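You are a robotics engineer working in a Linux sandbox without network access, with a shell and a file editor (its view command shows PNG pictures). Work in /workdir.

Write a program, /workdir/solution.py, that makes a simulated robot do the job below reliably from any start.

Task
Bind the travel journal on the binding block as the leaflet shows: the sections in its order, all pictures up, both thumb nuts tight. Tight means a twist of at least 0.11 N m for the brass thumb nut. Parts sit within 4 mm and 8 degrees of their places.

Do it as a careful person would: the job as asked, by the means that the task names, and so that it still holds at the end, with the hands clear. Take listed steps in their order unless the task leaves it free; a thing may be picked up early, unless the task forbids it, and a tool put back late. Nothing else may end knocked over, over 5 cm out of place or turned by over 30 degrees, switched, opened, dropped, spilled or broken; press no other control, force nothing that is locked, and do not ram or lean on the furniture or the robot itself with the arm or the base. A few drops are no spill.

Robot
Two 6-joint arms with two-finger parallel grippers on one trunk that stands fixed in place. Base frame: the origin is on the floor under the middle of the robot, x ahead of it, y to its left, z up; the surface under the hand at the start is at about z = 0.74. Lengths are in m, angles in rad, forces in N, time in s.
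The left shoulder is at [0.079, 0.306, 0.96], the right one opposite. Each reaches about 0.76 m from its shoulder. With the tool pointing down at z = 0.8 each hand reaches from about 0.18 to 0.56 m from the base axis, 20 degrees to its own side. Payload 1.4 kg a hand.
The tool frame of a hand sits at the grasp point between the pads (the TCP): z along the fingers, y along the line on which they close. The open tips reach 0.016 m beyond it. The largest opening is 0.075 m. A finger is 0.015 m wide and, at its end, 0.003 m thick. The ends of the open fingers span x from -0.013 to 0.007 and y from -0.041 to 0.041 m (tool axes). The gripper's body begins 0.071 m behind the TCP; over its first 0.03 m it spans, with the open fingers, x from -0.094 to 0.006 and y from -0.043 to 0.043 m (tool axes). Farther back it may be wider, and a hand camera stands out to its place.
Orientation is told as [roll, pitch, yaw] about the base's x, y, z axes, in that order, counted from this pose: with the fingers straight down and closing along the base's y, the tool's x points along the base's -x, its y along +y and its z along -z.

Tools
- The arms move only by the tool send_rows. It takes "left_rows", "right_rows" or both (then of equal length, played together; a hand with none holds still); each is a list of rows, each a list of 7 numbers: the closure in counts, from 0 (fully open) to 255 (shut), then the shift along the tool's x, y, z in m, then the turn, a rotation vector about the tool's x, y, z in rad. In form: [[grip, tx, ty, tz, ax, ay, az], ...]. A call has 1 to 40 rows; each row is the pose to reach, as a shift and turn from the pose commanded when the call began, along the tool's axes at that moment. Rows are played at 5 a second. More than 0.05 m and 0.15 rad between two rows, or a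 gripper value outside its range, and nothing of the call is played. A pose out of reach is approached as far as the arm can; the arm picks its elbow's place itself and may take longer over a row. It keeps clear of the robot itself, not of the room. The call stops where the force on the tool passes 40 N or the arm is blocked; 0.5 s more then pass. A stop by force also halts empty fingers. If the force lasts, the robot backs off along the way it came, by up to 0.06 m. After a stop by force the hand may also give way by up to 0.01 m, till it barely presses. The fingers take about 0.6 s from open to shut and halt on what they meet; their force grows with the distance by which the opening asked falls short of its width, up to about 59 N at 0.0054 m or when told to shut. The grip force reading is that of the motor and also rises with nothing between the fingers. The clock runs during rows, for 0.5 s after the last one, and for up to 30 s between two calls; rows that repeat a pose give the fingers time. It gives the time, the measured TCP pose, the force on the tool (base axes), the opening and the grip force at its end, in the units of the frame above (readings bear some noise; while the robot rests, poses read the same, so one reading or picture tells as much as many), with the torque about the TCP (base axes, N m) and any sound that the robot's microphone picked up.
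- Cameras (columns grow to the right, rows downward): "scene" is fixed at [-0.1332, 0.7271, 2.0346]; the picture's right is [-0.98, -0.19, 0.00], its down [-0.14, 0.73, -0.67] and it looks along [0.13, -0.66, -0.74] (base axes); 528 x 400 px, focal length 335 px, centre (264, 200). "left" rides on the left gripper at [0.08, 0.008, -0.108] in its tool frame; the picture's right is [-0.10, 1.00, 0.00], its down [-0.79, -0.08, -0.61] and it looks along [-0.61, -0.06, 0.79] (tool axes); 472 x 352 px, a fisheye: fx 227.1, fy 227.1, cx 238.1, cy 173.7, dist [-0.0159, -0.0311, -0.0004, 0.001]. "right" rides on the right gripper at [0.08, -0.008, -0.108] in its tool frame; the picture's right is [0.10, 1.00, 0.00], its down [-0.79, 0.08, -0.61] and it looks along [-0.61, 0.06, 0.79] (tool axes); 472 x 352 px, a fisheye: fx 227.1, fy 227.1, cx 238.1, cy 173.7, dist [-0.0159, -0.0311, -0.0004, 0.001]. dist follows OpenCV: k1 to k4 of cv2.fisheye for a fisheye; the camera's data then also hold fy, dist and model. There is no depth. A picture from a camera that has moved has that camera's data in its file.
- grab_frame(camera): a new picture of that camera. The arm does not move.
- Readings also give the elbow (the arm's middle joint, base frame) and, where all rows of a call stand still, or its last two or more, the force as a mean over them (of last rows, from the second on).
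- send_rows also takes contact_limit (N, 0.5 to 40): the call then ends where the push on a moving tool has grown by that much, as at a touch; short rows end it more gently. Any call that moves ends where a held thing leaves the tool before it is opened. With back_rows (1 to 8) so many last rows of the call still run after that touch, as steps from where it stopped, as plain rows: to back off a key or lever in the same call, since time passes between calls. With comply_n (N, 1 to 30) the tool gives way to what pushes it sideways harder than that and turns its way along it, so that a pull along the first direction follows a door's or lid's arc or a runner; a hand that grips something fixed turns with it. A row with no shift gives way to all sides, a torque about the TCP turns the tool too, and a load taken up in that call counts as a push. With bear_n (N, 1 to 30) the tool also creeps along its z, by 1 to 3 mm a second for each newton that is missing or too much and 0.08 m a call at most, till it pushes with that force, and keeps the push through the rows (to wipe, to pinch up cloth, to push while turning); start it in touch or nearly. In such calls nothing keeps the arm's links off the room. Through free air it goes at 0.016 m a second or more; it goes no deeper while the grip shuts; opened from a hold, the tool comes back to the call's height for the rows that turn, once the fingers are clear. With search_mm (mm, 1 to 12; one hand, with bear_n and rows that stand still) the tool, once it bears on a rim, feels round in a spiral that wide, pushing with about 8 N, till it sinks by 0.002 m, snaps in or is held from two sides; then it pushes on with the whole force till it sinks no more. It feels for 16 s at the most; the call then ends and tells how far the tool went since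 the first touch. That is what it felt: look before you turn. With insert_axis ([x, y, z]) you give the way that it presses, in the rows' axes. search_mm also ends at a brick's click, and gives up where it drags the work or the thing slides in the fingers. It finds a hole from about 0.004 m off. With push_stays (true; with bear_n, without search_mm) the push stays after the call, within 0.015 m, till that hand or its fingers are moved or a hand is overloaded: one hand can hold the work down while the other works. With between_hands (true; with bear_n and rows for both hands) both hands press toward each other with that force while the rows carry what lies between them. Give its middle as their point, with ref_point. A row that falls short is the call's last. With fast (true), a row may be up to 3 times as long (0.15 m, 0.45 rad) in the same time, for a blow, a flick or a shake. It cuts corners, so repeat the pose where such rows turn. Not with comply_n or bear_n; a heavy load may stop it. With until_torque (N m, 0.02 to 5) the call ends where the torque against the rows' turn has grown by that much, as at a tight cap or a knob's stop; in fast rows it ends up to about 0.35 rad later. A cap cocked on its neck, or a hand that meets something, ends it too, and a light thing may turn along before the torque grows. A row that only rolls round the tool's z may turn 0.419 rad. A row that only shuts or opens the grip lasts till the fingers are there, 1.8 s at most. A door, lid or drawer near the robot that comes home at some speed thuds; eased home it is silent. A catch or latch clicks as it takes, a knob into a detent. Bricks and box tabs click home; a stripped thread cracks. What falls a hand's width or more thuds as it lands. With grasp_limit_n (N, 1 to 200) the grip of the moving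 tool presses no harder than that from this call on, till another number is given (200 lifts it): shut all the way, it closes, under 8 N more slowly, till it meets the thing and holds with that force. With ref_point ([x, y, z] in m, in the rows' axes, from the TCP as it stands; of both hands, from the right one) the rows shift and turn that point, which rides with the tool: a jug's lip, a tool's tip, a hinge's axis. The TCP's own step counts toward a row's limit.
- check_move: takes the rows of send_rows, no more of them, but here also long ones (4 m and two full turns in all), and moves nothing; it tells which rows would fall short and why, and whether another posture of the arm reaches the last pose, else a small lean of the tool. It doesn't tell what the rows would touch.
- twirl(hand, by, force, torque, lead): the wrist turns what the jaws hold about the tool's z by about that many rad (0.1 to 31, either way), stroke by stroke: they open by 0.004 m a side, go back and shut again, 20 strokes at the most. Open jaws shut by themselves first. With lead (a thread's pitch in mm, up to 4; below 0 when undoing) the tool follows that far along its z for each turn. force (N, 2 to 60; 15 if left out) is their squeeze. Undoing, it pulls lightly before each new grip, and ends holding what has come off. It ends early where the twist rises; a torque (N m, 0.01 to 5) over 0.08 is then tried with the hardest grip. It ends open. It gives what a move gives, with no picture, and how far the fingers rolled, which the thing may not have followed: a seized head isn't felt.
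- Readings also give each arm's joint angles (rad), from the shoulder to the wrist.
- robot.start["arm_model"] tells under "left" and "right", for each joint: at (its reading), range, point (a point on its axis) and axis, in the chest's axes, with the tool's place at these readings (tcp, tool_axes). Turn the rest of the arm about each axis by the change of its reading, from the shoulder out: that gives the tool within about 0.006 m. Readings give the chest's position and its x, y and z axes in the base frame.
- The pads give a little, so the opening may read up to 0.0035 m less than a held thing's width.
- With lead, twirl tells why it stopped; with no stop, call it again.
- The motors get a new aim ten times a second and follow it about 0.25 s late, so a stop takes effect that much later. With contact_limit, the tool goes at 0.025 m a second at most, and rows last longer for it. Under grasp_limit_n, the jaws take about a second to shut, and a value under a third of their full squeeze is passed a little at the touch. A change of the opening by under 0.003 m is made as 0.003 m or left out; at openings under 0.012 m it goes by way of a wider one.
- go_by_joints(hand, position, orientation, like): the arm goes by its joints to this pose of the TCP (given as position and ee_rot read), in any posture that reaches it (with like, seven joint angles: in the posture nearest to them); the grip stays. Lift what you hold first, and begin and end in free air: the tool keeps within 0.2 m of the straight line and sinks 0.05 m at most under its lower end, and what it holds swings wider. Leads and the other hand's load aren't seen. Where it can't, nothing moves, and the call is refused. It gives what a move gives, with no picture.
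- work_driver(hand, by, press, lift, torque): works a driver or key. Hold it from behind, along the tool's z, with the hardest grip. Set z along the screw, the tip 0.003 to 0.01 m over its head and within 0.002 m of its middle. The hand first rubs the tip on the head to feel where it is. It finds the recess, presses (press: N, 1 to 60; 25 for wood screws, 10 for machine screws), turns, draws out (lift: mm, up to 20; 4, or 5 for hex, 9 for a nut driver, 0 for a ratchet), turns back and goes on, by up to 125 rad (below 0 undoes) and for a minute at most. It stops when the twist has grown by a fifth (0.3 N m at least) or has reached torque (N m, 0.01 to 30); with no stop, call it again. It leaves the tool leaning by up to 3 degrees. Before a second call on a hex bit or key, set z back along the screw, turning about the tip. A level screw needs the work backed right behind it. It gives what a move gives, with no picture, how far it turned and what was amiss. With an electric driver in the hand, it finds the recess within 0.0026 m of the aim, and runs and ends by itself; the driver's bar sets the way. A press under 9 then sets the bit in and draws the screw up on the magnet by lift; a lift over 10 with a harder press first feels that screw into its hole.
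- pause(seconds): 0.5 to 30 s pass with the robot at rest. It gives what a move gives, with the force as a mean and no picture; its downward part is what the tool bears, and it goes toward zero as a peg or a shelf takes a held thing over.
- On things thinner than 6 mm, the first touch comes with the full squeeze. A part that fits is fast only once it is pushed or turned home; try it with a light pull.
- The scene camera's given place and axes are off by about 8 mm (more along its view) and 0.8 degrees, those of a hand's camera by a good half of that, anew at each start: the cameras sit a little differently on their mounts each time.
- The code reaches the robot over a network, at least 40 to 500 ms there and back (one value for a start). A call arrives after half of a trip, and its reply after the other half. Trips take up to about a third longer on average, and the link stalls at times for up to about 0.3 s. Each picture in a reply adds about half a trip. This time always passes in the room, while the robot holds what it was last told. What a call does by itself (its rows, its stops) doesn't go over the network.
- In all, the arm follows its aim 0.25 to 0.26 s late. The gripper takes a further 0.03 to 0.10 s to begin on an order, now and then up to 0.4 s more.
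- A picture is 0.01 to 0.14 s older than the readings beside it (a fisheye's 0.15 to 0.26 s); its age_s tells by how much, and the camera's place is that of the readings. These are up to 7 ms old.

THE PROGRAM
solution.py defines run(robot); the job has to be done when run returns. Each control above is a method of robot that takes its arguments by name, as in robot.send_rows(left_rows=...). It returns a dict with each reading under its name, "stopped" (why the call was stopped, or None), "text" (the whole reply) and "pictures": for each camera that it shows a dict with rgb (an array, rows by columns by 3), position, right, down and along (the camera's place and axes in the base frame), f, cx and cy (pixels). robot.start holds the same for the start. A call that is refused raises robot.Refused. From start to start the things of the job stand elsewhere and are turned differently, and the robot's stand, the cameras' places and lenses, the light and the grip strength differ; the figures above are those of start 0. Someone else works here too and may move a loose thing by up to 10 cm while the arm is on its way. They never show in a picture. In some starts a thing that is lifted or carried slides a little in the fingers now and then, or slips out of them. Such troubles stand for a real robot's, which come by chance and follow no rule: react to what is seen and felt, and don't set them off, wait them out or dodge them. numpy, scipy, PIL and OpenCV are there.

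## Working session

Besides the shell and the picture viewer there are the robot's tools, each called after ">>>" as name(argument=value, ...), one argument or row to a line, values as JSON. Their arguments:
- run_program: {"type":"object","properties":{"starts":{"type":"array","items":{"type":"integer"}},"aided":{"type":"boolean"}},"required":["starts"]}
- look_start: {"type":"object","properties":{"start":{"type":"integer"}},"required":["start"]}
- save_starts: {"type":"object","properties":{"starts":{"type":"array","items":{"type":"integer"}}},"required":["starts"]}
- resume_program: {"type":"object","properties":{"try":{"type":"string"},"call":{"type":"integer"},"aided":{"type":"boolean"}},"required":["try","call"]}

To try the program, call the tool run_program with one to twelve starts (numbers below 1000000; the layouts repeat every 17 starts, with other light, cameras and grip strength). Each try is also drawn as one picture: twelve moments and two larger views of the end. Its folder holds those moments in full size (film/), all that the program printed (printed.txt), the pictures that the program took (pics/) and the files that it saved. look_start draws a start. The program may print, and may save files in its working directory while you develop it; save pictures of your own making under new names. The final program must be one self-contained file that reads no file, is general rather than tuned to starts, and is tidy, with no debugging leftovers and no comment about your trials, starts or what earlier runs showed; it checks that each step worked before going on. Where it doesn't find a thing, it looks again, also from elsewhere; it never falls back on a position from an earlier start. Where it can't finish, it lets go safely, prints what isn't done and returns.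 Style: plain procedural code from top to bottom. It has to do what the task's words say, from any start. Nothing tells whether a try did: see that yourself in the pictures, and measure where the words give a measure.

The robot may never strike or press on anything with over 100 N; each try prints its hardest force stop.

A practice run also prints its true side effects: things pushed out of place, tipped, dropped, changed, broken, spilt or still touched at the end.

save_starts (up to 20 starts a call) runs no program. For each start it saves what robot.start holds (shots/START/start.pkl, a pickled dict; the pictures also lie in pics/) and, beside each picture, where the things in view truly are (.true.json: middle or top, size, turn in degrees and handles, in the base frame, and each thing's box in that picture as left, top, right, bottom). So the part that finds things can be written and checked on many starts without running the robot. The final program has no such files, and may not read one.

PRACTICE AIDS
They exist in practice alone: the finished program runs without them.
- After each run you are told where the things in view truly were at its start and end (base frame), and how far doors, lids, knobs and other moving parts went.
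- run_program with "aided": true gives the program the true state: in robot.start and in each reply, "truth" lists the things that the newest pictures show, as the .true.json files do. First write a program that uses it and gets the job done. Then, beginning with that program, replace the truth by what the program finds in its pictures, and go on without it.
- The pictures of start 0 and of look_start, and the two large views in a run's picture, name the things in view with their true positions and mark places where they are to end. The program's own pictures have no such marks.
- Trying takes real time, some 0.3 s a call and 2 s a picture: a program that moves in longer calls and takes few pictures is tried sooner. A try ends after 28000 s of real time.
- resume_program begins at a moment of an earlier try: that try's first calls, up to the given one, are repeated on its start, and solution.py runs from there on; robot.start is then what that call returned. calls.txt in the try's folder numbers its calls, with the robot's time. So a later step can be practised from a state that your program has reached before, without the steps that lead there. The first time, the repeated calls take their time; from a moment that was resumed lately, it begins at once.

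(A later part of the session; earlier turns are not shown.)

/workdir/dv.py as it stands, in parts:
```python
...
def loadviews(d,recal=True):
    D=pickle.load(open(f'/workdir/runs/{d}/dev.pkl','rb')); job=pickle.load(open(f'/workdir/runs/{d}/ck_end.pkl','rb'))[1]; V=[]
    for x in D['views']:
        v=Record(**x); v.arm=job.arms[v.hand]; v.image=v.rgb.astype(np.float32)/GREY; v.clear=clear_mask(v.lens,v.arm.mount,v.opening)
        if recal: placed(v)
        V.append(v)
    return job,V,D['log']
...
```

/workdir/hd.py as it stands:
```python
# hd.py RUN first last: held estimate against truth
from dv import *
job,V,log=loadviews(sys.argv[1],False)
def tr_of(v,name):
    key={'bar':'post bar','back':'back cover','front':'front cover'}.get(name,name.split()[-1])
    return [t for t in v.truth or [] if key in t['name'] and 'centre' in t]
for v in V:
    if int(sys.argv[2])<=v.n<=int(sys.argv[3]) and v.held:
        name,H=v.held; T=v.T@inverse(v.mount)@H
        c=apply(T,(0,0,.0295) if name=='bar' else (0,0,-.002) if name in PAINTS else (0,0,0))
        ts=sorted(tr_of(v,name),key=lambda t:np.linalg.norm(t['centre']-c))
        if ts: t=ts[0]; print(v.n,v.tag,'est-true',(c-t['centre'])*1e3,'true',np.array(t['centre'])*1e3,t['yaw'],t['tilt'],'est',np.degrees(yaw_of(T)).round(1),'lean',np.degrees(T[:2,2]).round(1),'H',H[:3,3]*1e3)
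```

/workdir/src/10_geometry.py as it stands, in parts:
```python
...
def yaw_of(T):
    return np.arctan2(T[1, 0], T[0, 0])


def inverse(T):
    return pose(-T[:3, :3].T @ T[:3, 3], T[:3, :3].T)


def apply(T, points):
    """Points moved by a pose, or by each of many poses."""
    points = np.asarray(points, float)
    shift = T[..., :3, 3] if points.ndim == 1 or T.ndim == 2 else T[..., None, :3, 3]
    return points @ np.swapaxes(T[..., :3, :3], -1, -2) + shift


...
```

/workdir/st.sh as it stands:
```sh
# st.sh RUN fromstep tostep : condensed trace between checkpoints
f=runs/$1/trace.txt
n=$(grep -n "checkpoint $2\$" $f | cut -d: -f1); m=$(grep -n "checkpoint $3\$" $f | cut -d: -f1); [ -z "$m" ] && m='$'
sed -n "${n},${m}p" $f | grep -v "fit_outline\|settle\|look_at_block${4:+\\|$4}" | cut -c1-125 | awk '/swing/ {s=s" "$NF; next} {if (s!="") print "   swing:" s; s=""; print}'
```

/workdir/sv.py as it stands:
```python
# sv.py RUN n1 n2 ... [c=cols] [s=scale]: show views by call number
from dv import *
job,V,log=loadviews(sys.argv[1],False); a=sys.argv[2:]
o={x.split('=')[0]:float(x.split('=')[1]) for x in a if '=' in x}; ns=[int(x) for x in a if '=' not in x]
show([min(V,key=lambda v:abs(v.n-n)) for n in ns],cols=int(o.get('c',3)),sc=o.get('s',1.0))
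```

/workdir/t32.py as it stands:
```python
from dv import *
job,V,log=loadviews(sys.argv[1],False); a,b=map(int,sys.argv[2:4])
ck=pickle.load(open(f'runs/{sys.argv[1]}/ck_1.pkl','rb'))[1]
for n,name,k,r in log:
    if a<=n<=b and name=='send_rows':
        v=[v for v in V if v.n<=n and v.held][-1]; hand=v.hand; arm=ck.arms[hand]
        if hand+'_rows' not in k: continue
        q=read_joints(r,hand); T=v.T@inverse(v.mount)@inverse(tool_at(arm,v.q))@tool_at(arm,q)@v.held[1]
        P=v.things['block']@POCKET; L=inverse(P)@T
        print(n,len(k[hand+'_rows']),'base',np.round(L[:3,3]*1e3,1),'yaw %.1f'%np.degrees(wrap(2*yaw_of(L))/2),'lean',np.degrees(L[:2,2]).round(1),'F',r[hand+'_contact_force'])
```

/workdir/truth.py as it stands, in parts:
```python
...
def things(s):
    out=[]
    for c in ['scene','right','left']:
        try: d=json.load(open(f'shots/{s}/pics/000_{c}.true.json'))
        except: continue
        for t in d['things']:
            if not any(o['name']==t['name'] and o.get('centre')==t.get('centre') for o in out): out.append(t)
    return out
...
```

```bash
cd /workdir && ./st.sh 032_start15 0 1 "fit_small\|plan_move" | cut -c1-100 | awk '/too_high/ {s=s sprintf(" %.1f",$NF*1000); next} /see_held|see block/ {next} {print $0 s; s=""}' | head -50; python t32.py 032_start15 55 200 | head -40 | cut -c1-140; for d in runs/031_* runs/032_*; do echo -n "${d#runs/}:$(grep -c 'rub_in  -> False' $d/trace.txt) "; done
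```

```text
  38    108 ## checkpoint 0
  38    108 set_bar 
  38    108  inspect_small bar
  43    126   inspect_small -> True
  43    126  stand_bar_on_block (,)
  43    126   pick bar R c2.8 p[ 0.  0. 40.] t32 r0 y180 via<516.4 43.1 775.0 y-173.9 l0.0>
  45    133    see bar -> <593.2 -404.0 738.1 y112.0 l0.6>
  45    133    feel_floor  -> <593.2 -404.0 738.1 y112.0 l0.6>
  47    140    shut -> 41.0
  49    142    pick -> True
  51    151   put_down 
  56    164  pick bar L c0.7 p[ 0.  0. 40.] t16 r0 y180
  59    175   see bar -> <519.4 42.2 770.0 y-172.9 l0.2>
  59    175   feel_floor  -> <519.4 42.2 770.0 y-172.9 l0.2>
  61    182   shut -> 40.9
  63    184   pick -> True
  79    229  rub_in  -> False 3.7 3.0 3.0 3.0 3.1 2.6 2.6
  95    270  rub_in  -> False 2.8 2.7 2.4 2.9 2.7 2.9 2.9
 107    305  rub_in  -> False 3.3 3.0 2.1 3.0 3.1 2.6 3.1
 123    346  rub_in  -> False 2.9 2.7 2.7 2.7 1.8 2.2 2.3
 133    379  rub_in  -> False 2.5 2.8 1.8 2.3 2.8 2.9 2.4
 144    412  rub_in  -> False 2.8 2.2 2.3 2.2 2.3 2.5 2.3
 156    448  rub_in  -> False 2.8 2.6 2.7 2.7 3.1 2.1 2.1
 167    482  rub_in  -> False 2.4 2.2 2.2 1.8 2.4 1.9 1.9
 179    517  rub_in  -> False 3.1 3.0 2.7 2.4 2.9 2.9 3.1
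 179    517  !! set_bar: the bar does not go into its pocket
 179    517 free_hands 
 181    524  put_down 
 187    541 set_bar 
 187    541  stand_bar_on_block (,)
 187    541   pick bar L c2.2 p[ 0.  0. 40.] t16 r0 y180 via<520.8 67.2 775.0 y156.0 l0.0>
 189    545    see bar -> <347.5 396.0 740.3 y139.4 l0.1>
 189    545    feel_floor  -> <347.5 396.0 740.3 y139.4 l0.1>
 191    551    shut -> 40.9
 193    553    pick -> True
 195    562   put_down 
 200    575  pick bar L c0.5 p[ 0.  0. 40.] t16 r0 y180
 202    578   see bar -> <517.0 68.7 770.0 y156.2 l0.2>
 202    578   feel_floor  -> <517.0 68.7 770.0 y156.2 l0.2>
 205    586   shut -> 40.9
 207    588   pick -> True
 213    609  rub_in  -> True -4.2
 215    613  bar_is_seated L
 216    613   bar_is_seated -> True
 216    613 ## checkpoint 1
55 4 base [71.7  2.9  8.8] yaw -75.1 lean [ 0.5 -0.2] F [0.2, 0.1, 1.0]
56 8 base [70.8  3.9 41.1] yaw -75.0 lean [ 0.8 -0.5] F [-0.3, 0.0, -1.3]
57 25 base [ 594.7 -214.   123.2] yaw 65.1 lean [13.1 27.2] F [1.6, -1.6, -0.3]
64 40 base [ 2.4 -3.  18.3] yaw -1.3 lean [-0.2 -0.1] F [-0.3, -0.2, 0.1]
65 2 base [ 2.9 -1.9 18.3] yaw -1.3 lean [-0.3 -0.3] F [0.2, -0.6, 0.2]
67 9 base [-0.1 -1.7  7.8] yaw 0.7 lean [-0.1  0.7] F [-1.5, 0.0, 3.7]
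68 3 base [ 0.5 -1.   8.8] yaw 0.5 lean [-0.3  0.6] F [0.2, 0.1, 1.2]
69 3 base [ 0.5 -0.9  8.3] yaw 0.4 lean [-0.3  0.5] F [2.5, -0.9, 2.1]
70 3 base [ 0.6 -0.4  8.8] yaw 0.5 lean [-0.3  0.4] F [-1.5, 0.5, 0.4]
71 3 base [0.9 0.7 8.8] yaw 0.5 lean [-0.3  0.2] F [-0.3, 0.8, 0.3]
72 3 base [1.1 1.6 8.8] yaw 0.5 lean [-0.4  0.1] F [-0.6, 0.8, -0.2]
73 9 base [1.  1.3 7.6] yaw 0.5 lean [-0.3  0.2] F [-1.0, 1.2, 5.4]
74 10 base [-1.1  1.7  7. ] yaw 0.5 lean [-0.   0.3] F [0.5, -1.1, 6.3]
75 15 base [1.  1.1 7. ] yaw 0.6 lean [-0.6  0.5] F [-3.3, 2.5, 5.0]
76 14 base [-1.   0.9  7. ] yaw 0.6 lean [-0.1  0.5] F [-0.5, -0.5, 5.3]
77 15 base [0.9 1.1 7. ] yaw 0.7 lean [-0.8  0.5] F [-1.7, 1.3, 4.8]
78 15 base [-2.   1.6  6.5] yaw 0.8 lean [-0.3  0.4] F [-3.1, 0.2, 5.3]
79 15 base [2.5 1.2 6.5] yaw 0.5 lean [-0.7  0.4] F [1.0, 1.4, 7.8]
80 20 base [ 0.7 -2.7 16.6] yaw 0.3 lean [0.1 1.1] F [-0.2, 1.8, 0.2]
82 9 base [-2.4  1.9 10.4] yaw -0.4 lean [-0.2 -0.4] F [4.2, -1.1, -0.4]
83 3 base [-1.1  5.3  8.2] yaw -0.4 lean [-0.4 -1.1] F [0.5, -0.8, -1.5]
84 3 base [-2.1  2.9  8.2] yaw -0.4 lean [-0.1 -0.6] F [0.9, -1.1, -1.0]
85 3 base [-2.   3.   8.2] yaw -0.4 lean [-0.1 -0.7] F [2.7, -1.4, -0.6]
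86 3 base [-2.5  0.9  8.2] yaw -0.4 lean [-0.1 -0.3] F [-0.8, -0.7, -0.7]
87 3 base [-2.   1.4  8.2] yaw -0.4 lean [-0.2 -0.3] F [-1.9, 0.4, -1.6]
88 3 base [-2.   1.4  8.2] yaw -0.4 lean [-0.2 -0.3] F [-1.1, 0.4, -0.4]
89 9 base [-1.1  0.7  6.7] yaw -0.5 lean [-0.2 -0.2] F [-1.4, 0.3, 5.5]
90 10 base [-2.6  1.   6.6] yaw -0.5 lean [0.3 0. ] F [-4.6, 0.6, 2.7]
91 15 base [-0.4  0.5  6.3] yaw -0.6 lean [-0.3  0.1] F [0.5, -0.1, 7.1]
92 14 base [-2.   0.6  6.8] yaw -0.5 lean [ 0.1 -0. ] F [-1.6, 0.9, 5.3]
93 15 base [-0.3  0.8  6.6] yaw -0.5 lean [-0.6  0. ] F [0.8, 0.5, 8.2]
94 15 base [-1.9  1.5  6.8] yaw -0.4 lean [-0.1 -0.1] F [-3.3, 0.5, 5.9]
95 15 base [-0.9  1.3  6.8] yaw -0.4 lean [-0.5 -0. ] F [-0.9, 1.1, 4.3]
96 20 base [-3.2  0.2 19.8] yaw -0.4 lean [-0.  -0.1] F [-0.5, 0.2, 0.1]
98 9 base [ 4.5 -0.5  7.2] yaw 0.8 lean [0.  0.3] F [-1.0, 1.0, 2.0]
99 3 base [3.7 2.2 8.2] yaw 0.7 lean [ 0.2 -0.3] F [1.3, -0.1, -0.7]
100 3 base [4.3 1.2 8.2] yaw 0.4 lean [ 0.1 -0.1] F [1.3, -0.8, -0.5]
101 9 base [3.4 1.5 7.2] yaw 0.5 lean [ 0.2 -0.1] F [-0.5, 1.0, 4.5]
102 10 base [1.2 1.1 7. ] yaw 0.6 lean [0.5 0.1] F [-1.0, -0.1, 4.4]
103 15 base [4.1 0.6 6.1] yaw 0.5 lean [0.  0.2] F [-1.2, 0.7, 5.6]
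031_start0:0 031_start16:3 031_start2:0 031_start4:0 032_start1:0 032_start10:0 032_start11:0 032_start15:9 032_start3:4 032_start4:0 032_start7:0 032_start8:7 Exception ignored on flushing sys.stdout:
BrokenPipeError: [Errno 32] Broken pipe
```

```bash
cd /workdir && for r in "032_start15 55 210" "032_start8 45 200" "032_start3 45 130" "031_start16 45 130"; do echo $r; python hd.py $r | grep bar | cut -c1-150 | sed 's/look_at_block/lab/' | head -7; set -- $r; ./st.sh $1 0 1 "fit_small\|plan_move" | cut -c1-100 | awk '/too_high/ {s=s sprintf(" %.1f",$NF*1000); next} /rub_in/ {print $1, $5, s; s=""}' | head -8; done 2>&1
```

```text
032_start15 55 210
79 False  3.7 3.0 3.0 3.0 3.1 2.6 2.6
95 False  2.8 2.7 2.4 2.9 2.7 2.9 2.9
107 False  3.3 3.0 2.1 3.0 3.1 2.6 3.1
123 False  2.9 2.7 2.7 2.7 1.8 2.2 2.3
133 False  2.5 2.8 1.8 2.3 2.8 2.9 2.4
144 False  2.8 2.2 2.3 2.2 2.3 2.5 2.3
156 False  2.8 2.6 2.7 2.7 3.1 2.1 2.1
167 False  2.4 2.2 2.2 1.8 2.4 1.9 1.9
032_start8 45 200
86 False  -1.7 -2.6 -2.5 -2.5 -2.0 -2.5 -2.4
98 False  -1.3 -2.2 -2.5 -2.1 -2.0 -2.1 -2.1
110 False  -2.1 -2.2 -2.0 -2.1 -2.0 -2.1 -2.0
121 False  -1.9 -1.8 -1.6 -1.7 -2.4 -2.1 -2.0
132 False  -2.1 -3.1 -2.7 -3.3 -3.1 -3.3 -2.7
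144 False  -2.2 -1.9 -1.8 -1.8 -1.7 -1.8 -1.7
157 False  -2.0 -1.9 -1.8 -1.9 -2.2 -2.8 -2.7
166 True  -1.6 -3.2 -3.4
032_start3 45 130
80 False  -0.0 -0.4 -0.5 -0.4 -0.5 -0.4 -0.5
96 False  -0.8 -0.4 -0.5 -0.4 -0.5 -0.4 -0.5
106 False  -0.0 -0.3 -0.5 -0.4 -0.9 -0.8 -0.9
117 False  -0.7 -0.6 -1.0 -0.9 -1.0 -0.9 -1.0
123 True  -4.4
031_start16 45 130
77 False  -0.9 -1.4 -1.2 -1.3 -1.2 -1.3 -1.2
87 False  -1.1 -1.1 -1.0 -1.1 -0.9 -1.0 -0.9
97 False  -1.2 -1.6 -1.5 -1.1 -1.4 -1.1 -1.0
101 True  -4.6
```

```bash
cd /workdir && cat > t53.py <<'E'
from dv import *
job,V,log=loadviews(sys.argv[1],False)
for v in V:
    if int(sys.argv[2])<=v.n<=int(sys.argv[3]) and v.held:
        name,H=v.held; T=v.T@inverse(v.mount)@H
        print(v.n,v.tag[:12],'est',np.round(apply(T,(0,0,.0295))*1e3,1),'yaw %.1f'%np.degrees(yaw_of(T)),'H',np.round(H[:3,3]*1e3,1),[(t['centre'],t['yaw'],t['tilt']) for t in v.truth or [] if 'bar' in t['name'] and 'centre' in t],[(t['centre'],t['yaw']) for t in v.truth or [] if 'block' in t['name'] and 'centre' in t], np.round(v.things['block'][:3,3]*1e3,1))
E
python t53.py 032_start15 58 110; python t53.py 032_start8 55 135;python t53.py 032_start3 55 110;  python sv.py 032_start15 59 63 66 81 c=2 s=1.4
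```

```text
63 pick: est [520.6  41.8 821.1] yaw -172.9 H [10.   0.1 48.9] [([0.517, 0.041, 0.816], 5.0, 0)] [([0.518, 0.042, 0.755], -99.0)] [516.5  42.9 770. ]
66 look_at_bloc est [526.4 117.  813.9] yaw 81.1 H [16.  -0.  47.1] [([0.526, 0.114, 0.81], -102.0, 1)] [([0.518, 0.042, 0.755], -99.0)] [516.5  42.9 770. ]
81 look_at_bloc est [525.8 115.7 812.2] yaw 81.0 H [16.   0.2 47.1] [([0.526, 0.113, 0.809], -102.0, 1)] [([0.518, 0.042, 0.755], -99.0)] [516.7  42.8 770. ]
97 look_at_bloc est [527.6 116.1 815.4] yaw 81.1 H [15.6 -0.1 47.3] [([0.528, 0.115, 0.812], -102.0, 0)] [([0.518, 0.042, 0.755], -99.0)] [516.7  42.8 770. ]
109 look_at_bloc est [528.2 115.9 814. ] yaw 81.1 H [15.3  0.2 47.3] [([0.528, 0.113, 0.811], -102.0, 1)] [([0.518, 0.042, 0.755], -99.0)] [516.7  42.6 770. ]
55 look_at_bloc est [492.8  89.2 814.5] yaw -129.4 H [19.5 -0.  45.3] [([0.493, 0.089, 0.814], -129.0, 2)] [([0.498, 0.091, 0.755], -84.0)] [496.4  90.7 770. ]
57 put_down: est [493.2  87.7 817.7] yaw -129.5 H [19.9 -0.3 45.1] [([0.493, 0.088, 0.817], -130.0, 2)] [([0.498, 0.091, 0.755], -84.0)] [496.4  90.8 770. ]
71 pick: est [491.3  90.  815.3] yaw -131.5 H [ 4.2  0.  49.4] [([0.492, 0.091, 0.815], -130.0, 0)] [([0.498, 0.091, 0.755], -84.0)] [496.4  90.8 770. ]
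73 look_at_bloc est [487.8 163.  815.2] yaw -84.9 H [ 3.5 -0.1 49.5] [([0.487, 0.165, 0.817], -84.0, 1)] [([0.498, 0.091, 0.755], -84.0)] [496.4  90.8 770. ]
88 look_at_bloc est [489.2 163.4 814.4] yaw -84.7 H [ 3.4 -0.2 49.5] [([0.489, 0.165, 0.817], -83.0, 1)] [([0.498, 0.091, 0.755], -84.0)] [496.7  90.6 770. ]
100 look_at_bloc est [489.  165.2 814. ] yaw -84.5 H [ 3.5 -0.4 49.5] [([0.49, 0.167, 0.817], -83.0, 1)] [([0.498, 0.091, 0.755], -84.0)] [496.7  90.6 770. ]
112 look_at_bloc est [488.  163.4 815. ] yaw -84.5 H [ 3.7 -0.4 49.5] [([0.488, 0.165, 0.817], -83.0, 1)] [([0.498, 0.091, 0.755], -84.0)] [496.5  90.6 770. ]
123 look_at_bloc est [488.1 163.7 815.5] yaw -84.6 H [ 3.2 -0.5 49.5] [([0.488, 0.166, 0.817], -83.0, 1)] [([0.498, 0.091, 0.755], -84.0)] [496.5  90.6 770. ]
134 look_at_bloc est [488.6 163.6 815.6] yaw -84.7 H [ 2.9 -0.6 49.6] [([0.488, 0.165, 0.818], -83.0, 1)] [([0.498, 0.091, 0.755], -84.0)] [496.5  90.6 770. ]
64 pick: est [449.2  16.1 818.6] yaw 52.2 H [ 4.   0.1 50.6] [([0.449, 0.016, 0.816], -128.0, 1)] [([0.46, 0.064, 0.755], -99.0)] [458.2  64.7 770. ]
66 look_at_bloc est [468.1 139.2 813.1] yaw 81.5 H [ 4.3 -0.1 50.5] [([0.468, 0.139, 0.813], -99.0, 0)] [([0.46, 0.064, 0.755], -99.0)] [458.2  64.7 770. ]
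82 look_at_bloc est [468.2 135.4 814.7] yaw 81.3 H [ 4.1 -0.2 50.5] [([0.468, 0.135, 0.815], -99.0, 1)] [([0.46, 0.064, 0.755], -99.0)] [458.2  64.7 770. ]
98 look_at_bloc est [466.7 136.5 813.9] yaw 81.4 H [ 3.6 -0.2 50.6] [([0.467, 0.137, 0.814], -99.0, 0)] [([0.46, 0.064, 0.755], -99.0)] [458.2  64.6 770. ]
108 look_at_bloc est [468.  136.8 815. ] yaw 81.2 H [ 3.5 -0.2 50.6] [([0.469, 0.137, 0.816], -99.0, 0)] [([0.46, 0.064, 0.755], -99.0)] [458.2  64.6 770. ]
```

View /workdir/v/a.png

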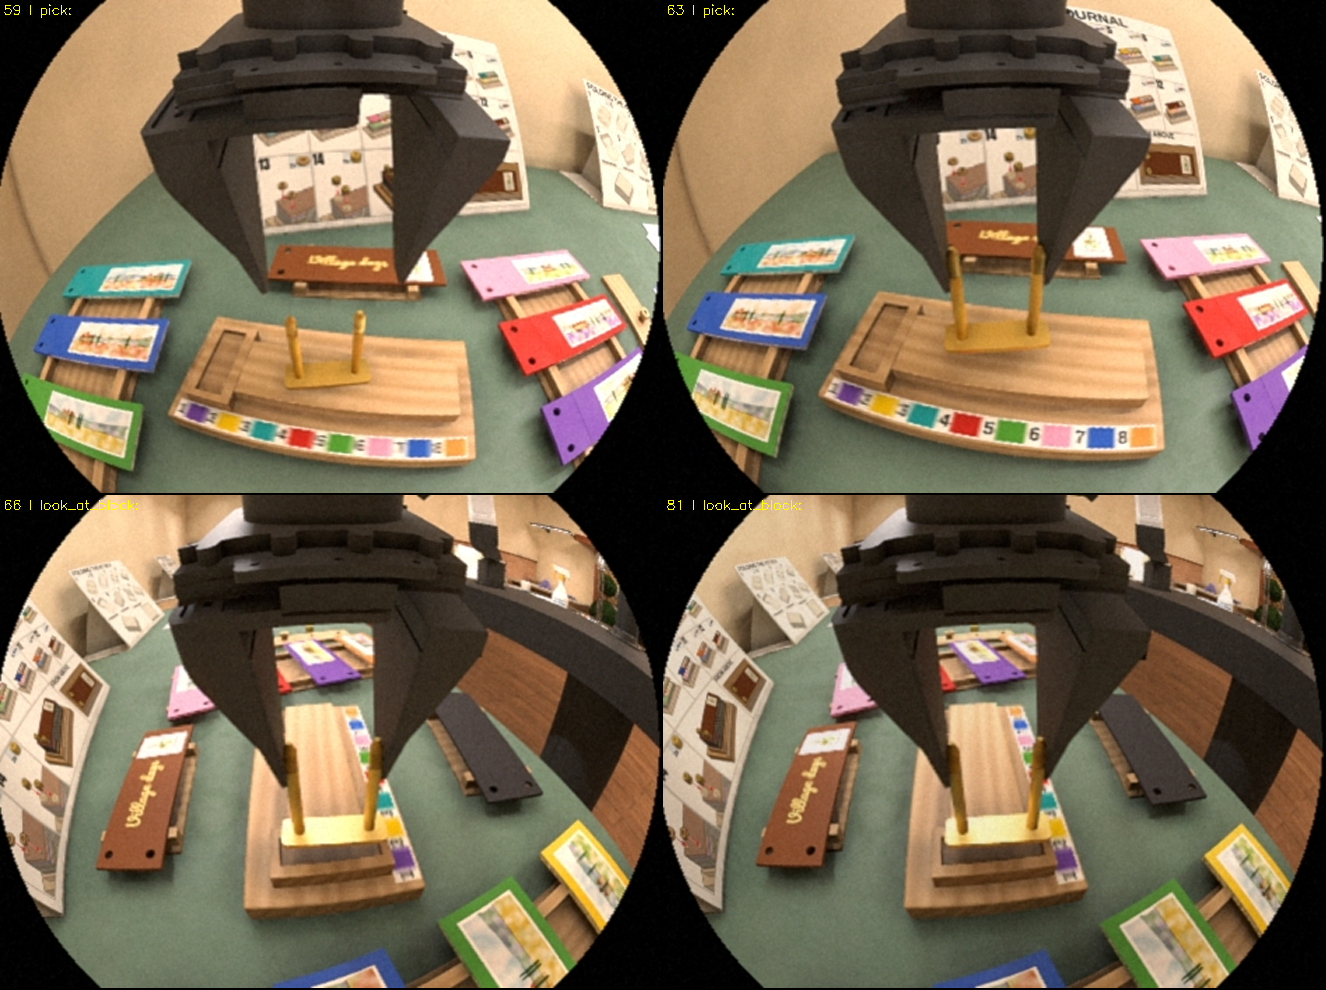

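```bash
cd /workdir && wc -l src/*.py && cat src/70_steps.py
```

```text
   156 src/10_geometry.py
   321 src/20_camera.py
   297 src/30_arms.py
   224 src/40_models.py
   153 src/42_spotting.py
   172 src/45_travel.py
   182 src/50_survey.py
   226 src/52_finding.py
   301 src/55_grasps.py
   211 src/60_handling.py
   274 src/70_steps.py
    95 src/80_screwing.py
    38 src/90_run.py
  2650 total


# ---------------------------------------------------------------- the bar, the plates and the rings

# Where to try next after a miss: along the line of sight and across it.
RETRIES = 1e-3 * np.array([(0, 0), (0, 0), (2, 0), (-2, 0), (0, 1.5), (0, -1.5), (4, 0), (-4, 0), (1, 0), (-1, 0)])
# Where to urge the bar on the pocket's rim, across its base and along it; friction takes half of the way.
RUBS = 1e-3 * np.array([(0, 0), (6, 0), (-6, 0), (6, 2), (-6, 2), (6, -2), (-6, -2)])
# Once it has sunk it is urged both ways along its length, as one end may still lie on the rim.
SETTLING_RUBS = 1e-3 * np.array([(0, 5), (0, -5), (0, 1)])
POSTS_SPREAD = np.array([0.001, 0.001, 0.0003, 0.005, 0.005, 0.02])


def retry_offset(view, point, retry):
    toward = unit((view.T[:3, 3] - point) * (1, 1, 0))
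    return retry[0] * toward + retry[1] * np.cross(UP, toward)


def too_high(arm, T, point):
    """How far a point of the held thing is above where it would be with the thing at T."""
    return apply(tool_of(arm) @ arm.held.T, point)[2] - apply(T, point)[2]


def enter(job, arm, T, point, depth):
    """Lowers the held thing through the pose where a point of it should enter, and on by depth.

    The shoulder alone brings it there, so that no other joint's friction can spoil the aim.
    """
    at, height = apply(arm.held.T, point), apply(T, point)[2]
    q = arm.q + arm.play
    inside = sunk(arm, q, at, height - 0.0015)
    path = [q + share * (inside - q) for share in eased(abs(inside - q)[1], 0.005)]
    path += straight_path(arm, tool_at(arm, inside), shifted(tool_at(arm, inside), UP * (0.0015 - depth)), 0.02)
    follow(job, arm, path)


def line_up(job, arm, T, point, within):
    """Holds the held thing a little above a pose, so that a point of it is on target when the shoulder sinks."""
    goal, at = hold_at(arm, T), apply(arm.held.T, point)
    above = tool_at(arm, sunk(arm, joints_at(arm, goal), at, apply(T, point)[2] + 0.0045))
    move(job, arm, shifted(above, UP * 0.003), above, speed=0.05)
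    settle(job, arm, goal, at, within, tries=6, ahead=True)


def block_in(job, view):
    """The block's pose as the carrying hand sees it, or None; once the posts stand on it, they show it too."""
    seen = see_block(job, view)
    B = job.things["block"].T if seen is None else seen
    if view.arm.held.name != "bar":
        lowest, tips = stack_height(job) + 0.007, (0, 0, POST_TOP)
        fit = fit_outline(past_load(view), B @ POCKET, lambda eye: post_edges(eye, lowest), POSTS_SPREAD, (3, 2, 2))
        if fit.support > 0.5:
            return between(shifted(B, apply(fit.T, tips) - apply(B @ POCKET, tips)), job.things["block"].T, 0.35)
    return seen


def look_at_block(job, arm):
    """A picture by the carrying hand, and the block's pose in it; if it is hidden, the hand steps aside for a look."""
    start, view = tool_of(arm), look(job, arm)
    see_held(job, view)
    B, ahead = block_in(job, view), unit(start[:3, 0] * (1, 1, 0))
    for way in (ahead, np.cross(UP, ahead), np.cross(ahead, UP)):
        aside = within_reach(arm, shifted(start, 0.05 * way + 0.01 * UP))
        if B is None and room_at(arm, aside[None])[1][0] > -0.03:
            travel(job, arm, aside)
            B = block_in(job, look(job, arm))
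            travel(job, arm, start)
    if B is None:
        job.things["block"].sure = False
        raise RuntimeError("the block is not where it was")
    return view, B


def checking_views(job, arm, point, away):
    """Pictures of what a hand has just let go, as many as are asked for: first from where it is, then from two sides."""
    yield look(job, arm)
    for swing in (0.75, -0.75):
        yield look_at(job, point, away, swing)


def bar_is_seated(job, arm):
    for view in checking_views(job, arm, apply(job.things["block"].T @ POCKET, (0, 0, 0.03)), 0.07):
        B = see(job, past_things(job, view, ["bar"]), "block", seen=0.2)
        seat = (job.things["block"].T if B is None else B) @ POCKET
        fit = fit_small(placed(view), seat, "bar", (0.002, 0.002, 0.001, 0.05, 0.05, 0.04))
        if fit.support > 0.6:
            return distance(fit.T, seat) < 0.0045 and abs(fit.T[2, 1]) < 0.038 and abs(fit.T[2, 0]) < 0.1
    return False


def stand_bar_on_block(job, goals):
    """Stands the bar on the block beside its pocket, where it rights itself and can be taken anew at a known height."""
    B = job.things["block"].T
    spots = [goal_at(B @ flat_pose(u, 0, 0.005, yaw), 3 * abs(u), 1, BLOCK_Z) for u in (-0.025, 0, 0.025, 0.05)
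             for yaw in np.arange(24) * np.pi / 12]
    plan = fetch(job, "bar", stops_for(job, "bar", spots, goals, 0.03), 0.03)
    travel(job, plan.arm, within_reach(plan.arm, hold_at(plan.arm, shifted(plan.goal.T, UP * 0.015))))
    plan.goal.T = look_at_block(job, plan.arm)[1] @ inverse(B) @ plan.goal.T
    put_down(job, plan.arm, plan.goal)


def rub_in(job, arm, T):
    """Sets the held bar down at T, on the pocket's rim, and slides it about by the wrist. Returns whether it sank."""
    at, start = arm.held.T[:3, 3], arm.q + arm.play
    pressed = sunk(arm, start, at, T[2, 3] - 0.0065)
    _, axes, points = chain(arm.hand, pressed)
    levers = np.cross(axes, T[:3, 3] - points)[:, :2].T * (0, 0, 0, 1, 1, 0)

    def rub_along(start, rubs):
        path = []
        for end in pressed + rubs @ (np.linalg.pinv(levers) @ T[:2, :2]).T:
            path += [start + share * (end - start) for share in eased(np.abs(end - start).max(), 0.006)]
            start = end
        follow(job, arm, path)
        return start

    for rub in RUBS:
        start = rub_along(start, rub[None])
        if too_high(arm, T, (0, 0, 0)) < -0.0034:
            rub_along(start, SETTLING_RUBS)
            return True
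    return False


def set_bar(job):
    seats = [POCKET, POCKET @ flat_pose(0, 0, 0, np.pi)]
    goals = [goal_at(job.things["block"].T @ seat, slant_cost=4) for seat in seats]
    find(job, "bar")
    if abs(job.things["bar"].T[2, 3] - BLOCK_Z) > 0.002 or is_lying(job.things["bar"].T):
        stand_bar_on_block(job, goals)
    goals = [goal_at(job.things["block"].T @ seat, slant_cost=4) for seat in seats]
    plan = fetch(job, "bar", goals, 0.03)
    arm, rim = plan.arm, seats[plan.goal is goals[1]] @ pose(-POCKET[2, 3] * UP)
    for retry in RETRIES[1:] * 0.6:
        travel(job, arm, hold_at(arm, shifted(job.things["block"].T @ rim, UP * 0.016)))
        view, B = look_at_block(job, arm)
        T = slid_to(view, B @ rim, BLOCK_Z)
        T = shifted(T, retry_offset(view, T[:3, 3], retry))
        line_up(job, arm, T, (0, 0, 0), (0.0007, 0.001, 0.035, 0.008))
        if rub_in(job, arm, T):
            break
    else:
        raise RuntimeError("the bar does not go into its pocket")
    let_go(job, arm)
    if not bar_is_seated(job, arm):
        raise RuntimeError("the bar is not in its pocket")
    note_on_block(job, "bar", POCKET)


def beside(arm, T, B):
    """The tool pose moved off the block's side, toward the robot, so that the camera sees past the load."""
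    across = B[:3, 1] * -np.sign(B[:3, 1] @ turn((0, 0, bearing(arm, T[:3, 3])[0]))[:, 0])
    options = np.array([shifted(T, way * across) for way in (0.09, 0.075, 0.06, -0.075)])
    return within_reach(arm, options[np.minimum(room_at(arm, options)[1], 0).argmax()])


def plate_is_down(job, arm, name, seat):
    T = job.things["block"].T @ seat
    for view in checking_views(job, arm, T[:3, 3], 0.06):
        fit = fit_outline(view, T, outline_of(name), (0.003, 0.003, 0.002, 0.02, 0.02, 0.05), (8, 5, 3, 2, 2))
        if fit.support > 0.45 and np.abs(apply(fit.T, HOLES) - apply(T, HOLES)).max() < 0.0065 and lean_of(fit.T) < 0.1:
            return True
    return False


def lay_plate(job, name):
    seat = pose((0, 0, stack_height(job) + thickness(name)))
    entry = POCKET[2, 3] + POST_TOP + thickness(name)
    plan = fetch(job, name, [goal_at(shifted(job.things["block"].T @ seat, UP * 0.013), slant_cost=1)], entry - seat[2, 3] - 0.008)
    arm, holes = plan.arm, HOLES.mean(0)
    for retry in RETRIES:
        B = job.things["block"].T
        travel(job, arm, beside(arm, hold_at(arm, B @ pose((0, 0, entry + 0.008))), B))
        view, B = look_at_block(job, arm)
        B = shifted(B, retry_offset(view, apply(B, holes), retry))
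        travel(job, arm, within_reach(arm, hold_at(arm, B @ pose((0, 0, entry + 0.011)))), rest=0)
        for _ in range(3):
            line_up(job, arm, B @ pose((0, 0, entry)), holes, (0.0007, 0.001, 0.035, 0.015))
            if see_held(job, look(job, arm)) < 0.0012:
                break
        tips = apply(hold_at(arm, np.eye(4)), hand_points(arm.opening))[:, 2].min()
        release = seat[2, 3] - thickness(name) - min(tips, -thickness(name) - 0.003) + 0.0015
        depth = np.clip(entry - release, 0.007, 0.01)
        enter(job, arm, B @ pose((0, 0, entry)), holes, depth)
        see_held(job, look(job, arm))
        if too_high(arm, B @ pose((0, 0, entry)), holes) < -0.55 * depth:
            break
        lift(job, arm, 0.01)
    else:
        raise RuntimeError("the %s does not go over the posts" % name)
    if release < entry - 0.012:
        move(job, arm, hold_at(arm, B @ pose((0, 0, release))), speed=0.04)
        if too_high(arm, B @ pose((0, 0, release)), holes) > 0.007:
            raise RuntimeError("the %s sticks on the posts" % name)
    let_go(job, arm)
    if not plate_is_down(job, arm, name, seat):
        raise RuntimeError("the %s does not lie on the stack" % name)
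    note_on_block(job, name, seat)


def feel_nut(job, arm, R):
    """Stands the held nut on the front cover for a moment, to learn how low it sits in the fingers."""
    boxes, height = obstacles(job), stack_height(job) + NUT_HEIGHT / 2
    spots = [pose(apply(job.things["block"].T, (u, 0, height)), R) for u in np.arange(-0.045, 0.03, 0.015)]
    T = min(spots, key=lambda T: 9 * (not hand_fits(boxes, hold_at(arm, T), arm.opening + 0.004))
            + min(strain(arm, hold_at(arm, T)[None], 0.01)[0], 5))
    travel(job, arm, within_reach(arm, hold_at(arm, shifted(T, UP * 0.012))), rest=0)
    move(job, arm, within_reach(arm, hold_at(arm, shifted(T, UP * -0.005))), speed=0.02)
    view, lower = look(job, arm), too_high(arm, T, (0, 0, 0))
    nut = tool_of(arm) @ arm.held.T
    arm.held.T = inverse(tool_of(arm)) @ slid_to(view, nut, nut[2, 3] - lower + np.clip(lower / 2, -0.001, 0.001))
    see_held(job, view)


def thread_ring(job, name, hole, half, lowest):
    """Puts a washer or a nut over a post and lets it go there; half is half its height, and lowest where it comes to rest."""
    tip = hole + (0, 0, POCKET[2, 3] + POST_TOP)
    spot = apply(job.things["block"].T, tip)
    plan = fetch(job, name, [goal_at(flat_pose(*spot, yaw), slant_cost=9) for yaw in np.arange(24) * np.pi / 12], half + 0.016)
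    arm, R = plan.arm, plan.goal.T[:3, :3]
    if name in NUTS:
        feel_nut(job, arm, R)
    away = unit((spot - (hold_at(arm, plan.goal.T) @ arm.mount)[:3, 3]) * (1, 1, 0))
    for retry in RETRIES:
        travel(job, arm, within_reach(arm, hold_at(arm, pose(spot + 0.008 * away + UP * (half + 0.02), R))))
        view, B = look_at_block(job, arm)
        spot = apply(B, tip) + retry_offset(view, apply(B, tip), retry)
        entry, enough = pose(spot + UP * half, R), 0.006 if name in WASHERS else 0.003
        line_up(job, arm, entry, (0, 0, 0), (0.0005, 0.001, 0.05, 0.1))
        enter(job, arm, entry, (0, 0, 0), 0.007)
        if 0.002 < -too_high(arm, entry, (0, 0, 0)) < enough:
            move(job, arm, shifted(tool_of(arm), UP * -enough), speed=0.02)
        if -too_high(arm, entry, (0, 0, 0)) > enough:
            break
    else:
        raise RuntimeError("the %s does not go over its post" % name)
    let_go(job, arm, 0.015)
    seat = pose(hole + (0, 0, lowest))
    T = shifted(job.things["block"].T @ seat, (spot - apply(job.things["block"].T, tip)) * (0.5, 0.5, 0))
    for view in checking_views(job, arm, T[:3, 3], 0.04):
        fit = fit_small(view, T, kind_of(name))
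        if fit.support > 0.5 and fit.merit > 0.35 and np.linalg.norm(fit.T[:3, 3] - T[:3, 3]) < 0.0045:
            return note_on_block(job, name, seat)
    raise RuntimeError("the %s is not on its post" % name)


def put_washer(job, name, hole):
    thread_ring(job, name, hole, WASHER_HEIGHT / 2, stack_height(job) + WASHER_HEIGHT / 2)


def put_nut(job, name, hole):
    thread_ring(job, name, hole, NUT_HEIGHT / 2, POCKET[2, 3] + POST_TOP)


def square_stack(job):
    """Evens up the stack's sides between the fingers."""
    find_block(job)
    B, width = job.things["block"].T, 2 * PLATE_HALF[1]
    grasps = [grasp((u, 0, 0.012), yaw, tilt, roll, width, 12 * (0.06 - u) + abs(tilt) + 20 * abs(roll), -0.001, spare=0.019)
              for u in np.arange(-0.03, 0.07, 0.015) for yaw in (0, np.pi) for tilt in np.radians((-24, -12, 0, 12, 24, 33))
              for roll in (0, -0.03, 0.03)]
    plan = plan_move(job, "block", None, grasps, [goal_at(B)], 0.045)
    if plan is None:
        return
    arm = plan.arm
    arm.gap = FULL_OPENING
    travel(job, arm, shifted(B @ plan.grasp.T, UP * 0.048))
    seen = see_block(job, look(job, arm))
    T = (B if seen is None else seen) @ plan.grasp.T
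    move(job, arm, shifted(T, UP * 0.044), T, speed=0.04)
    settle(job, arm, T, within=(0.0007, 0.002, 0.015, 0.015), tries=3)
    set_grip(job, arm, 0, 10, 8)
    set_grip(job, arm, FULL_OPENING, rows=4)
    lift(job, arm, 0.048)
```

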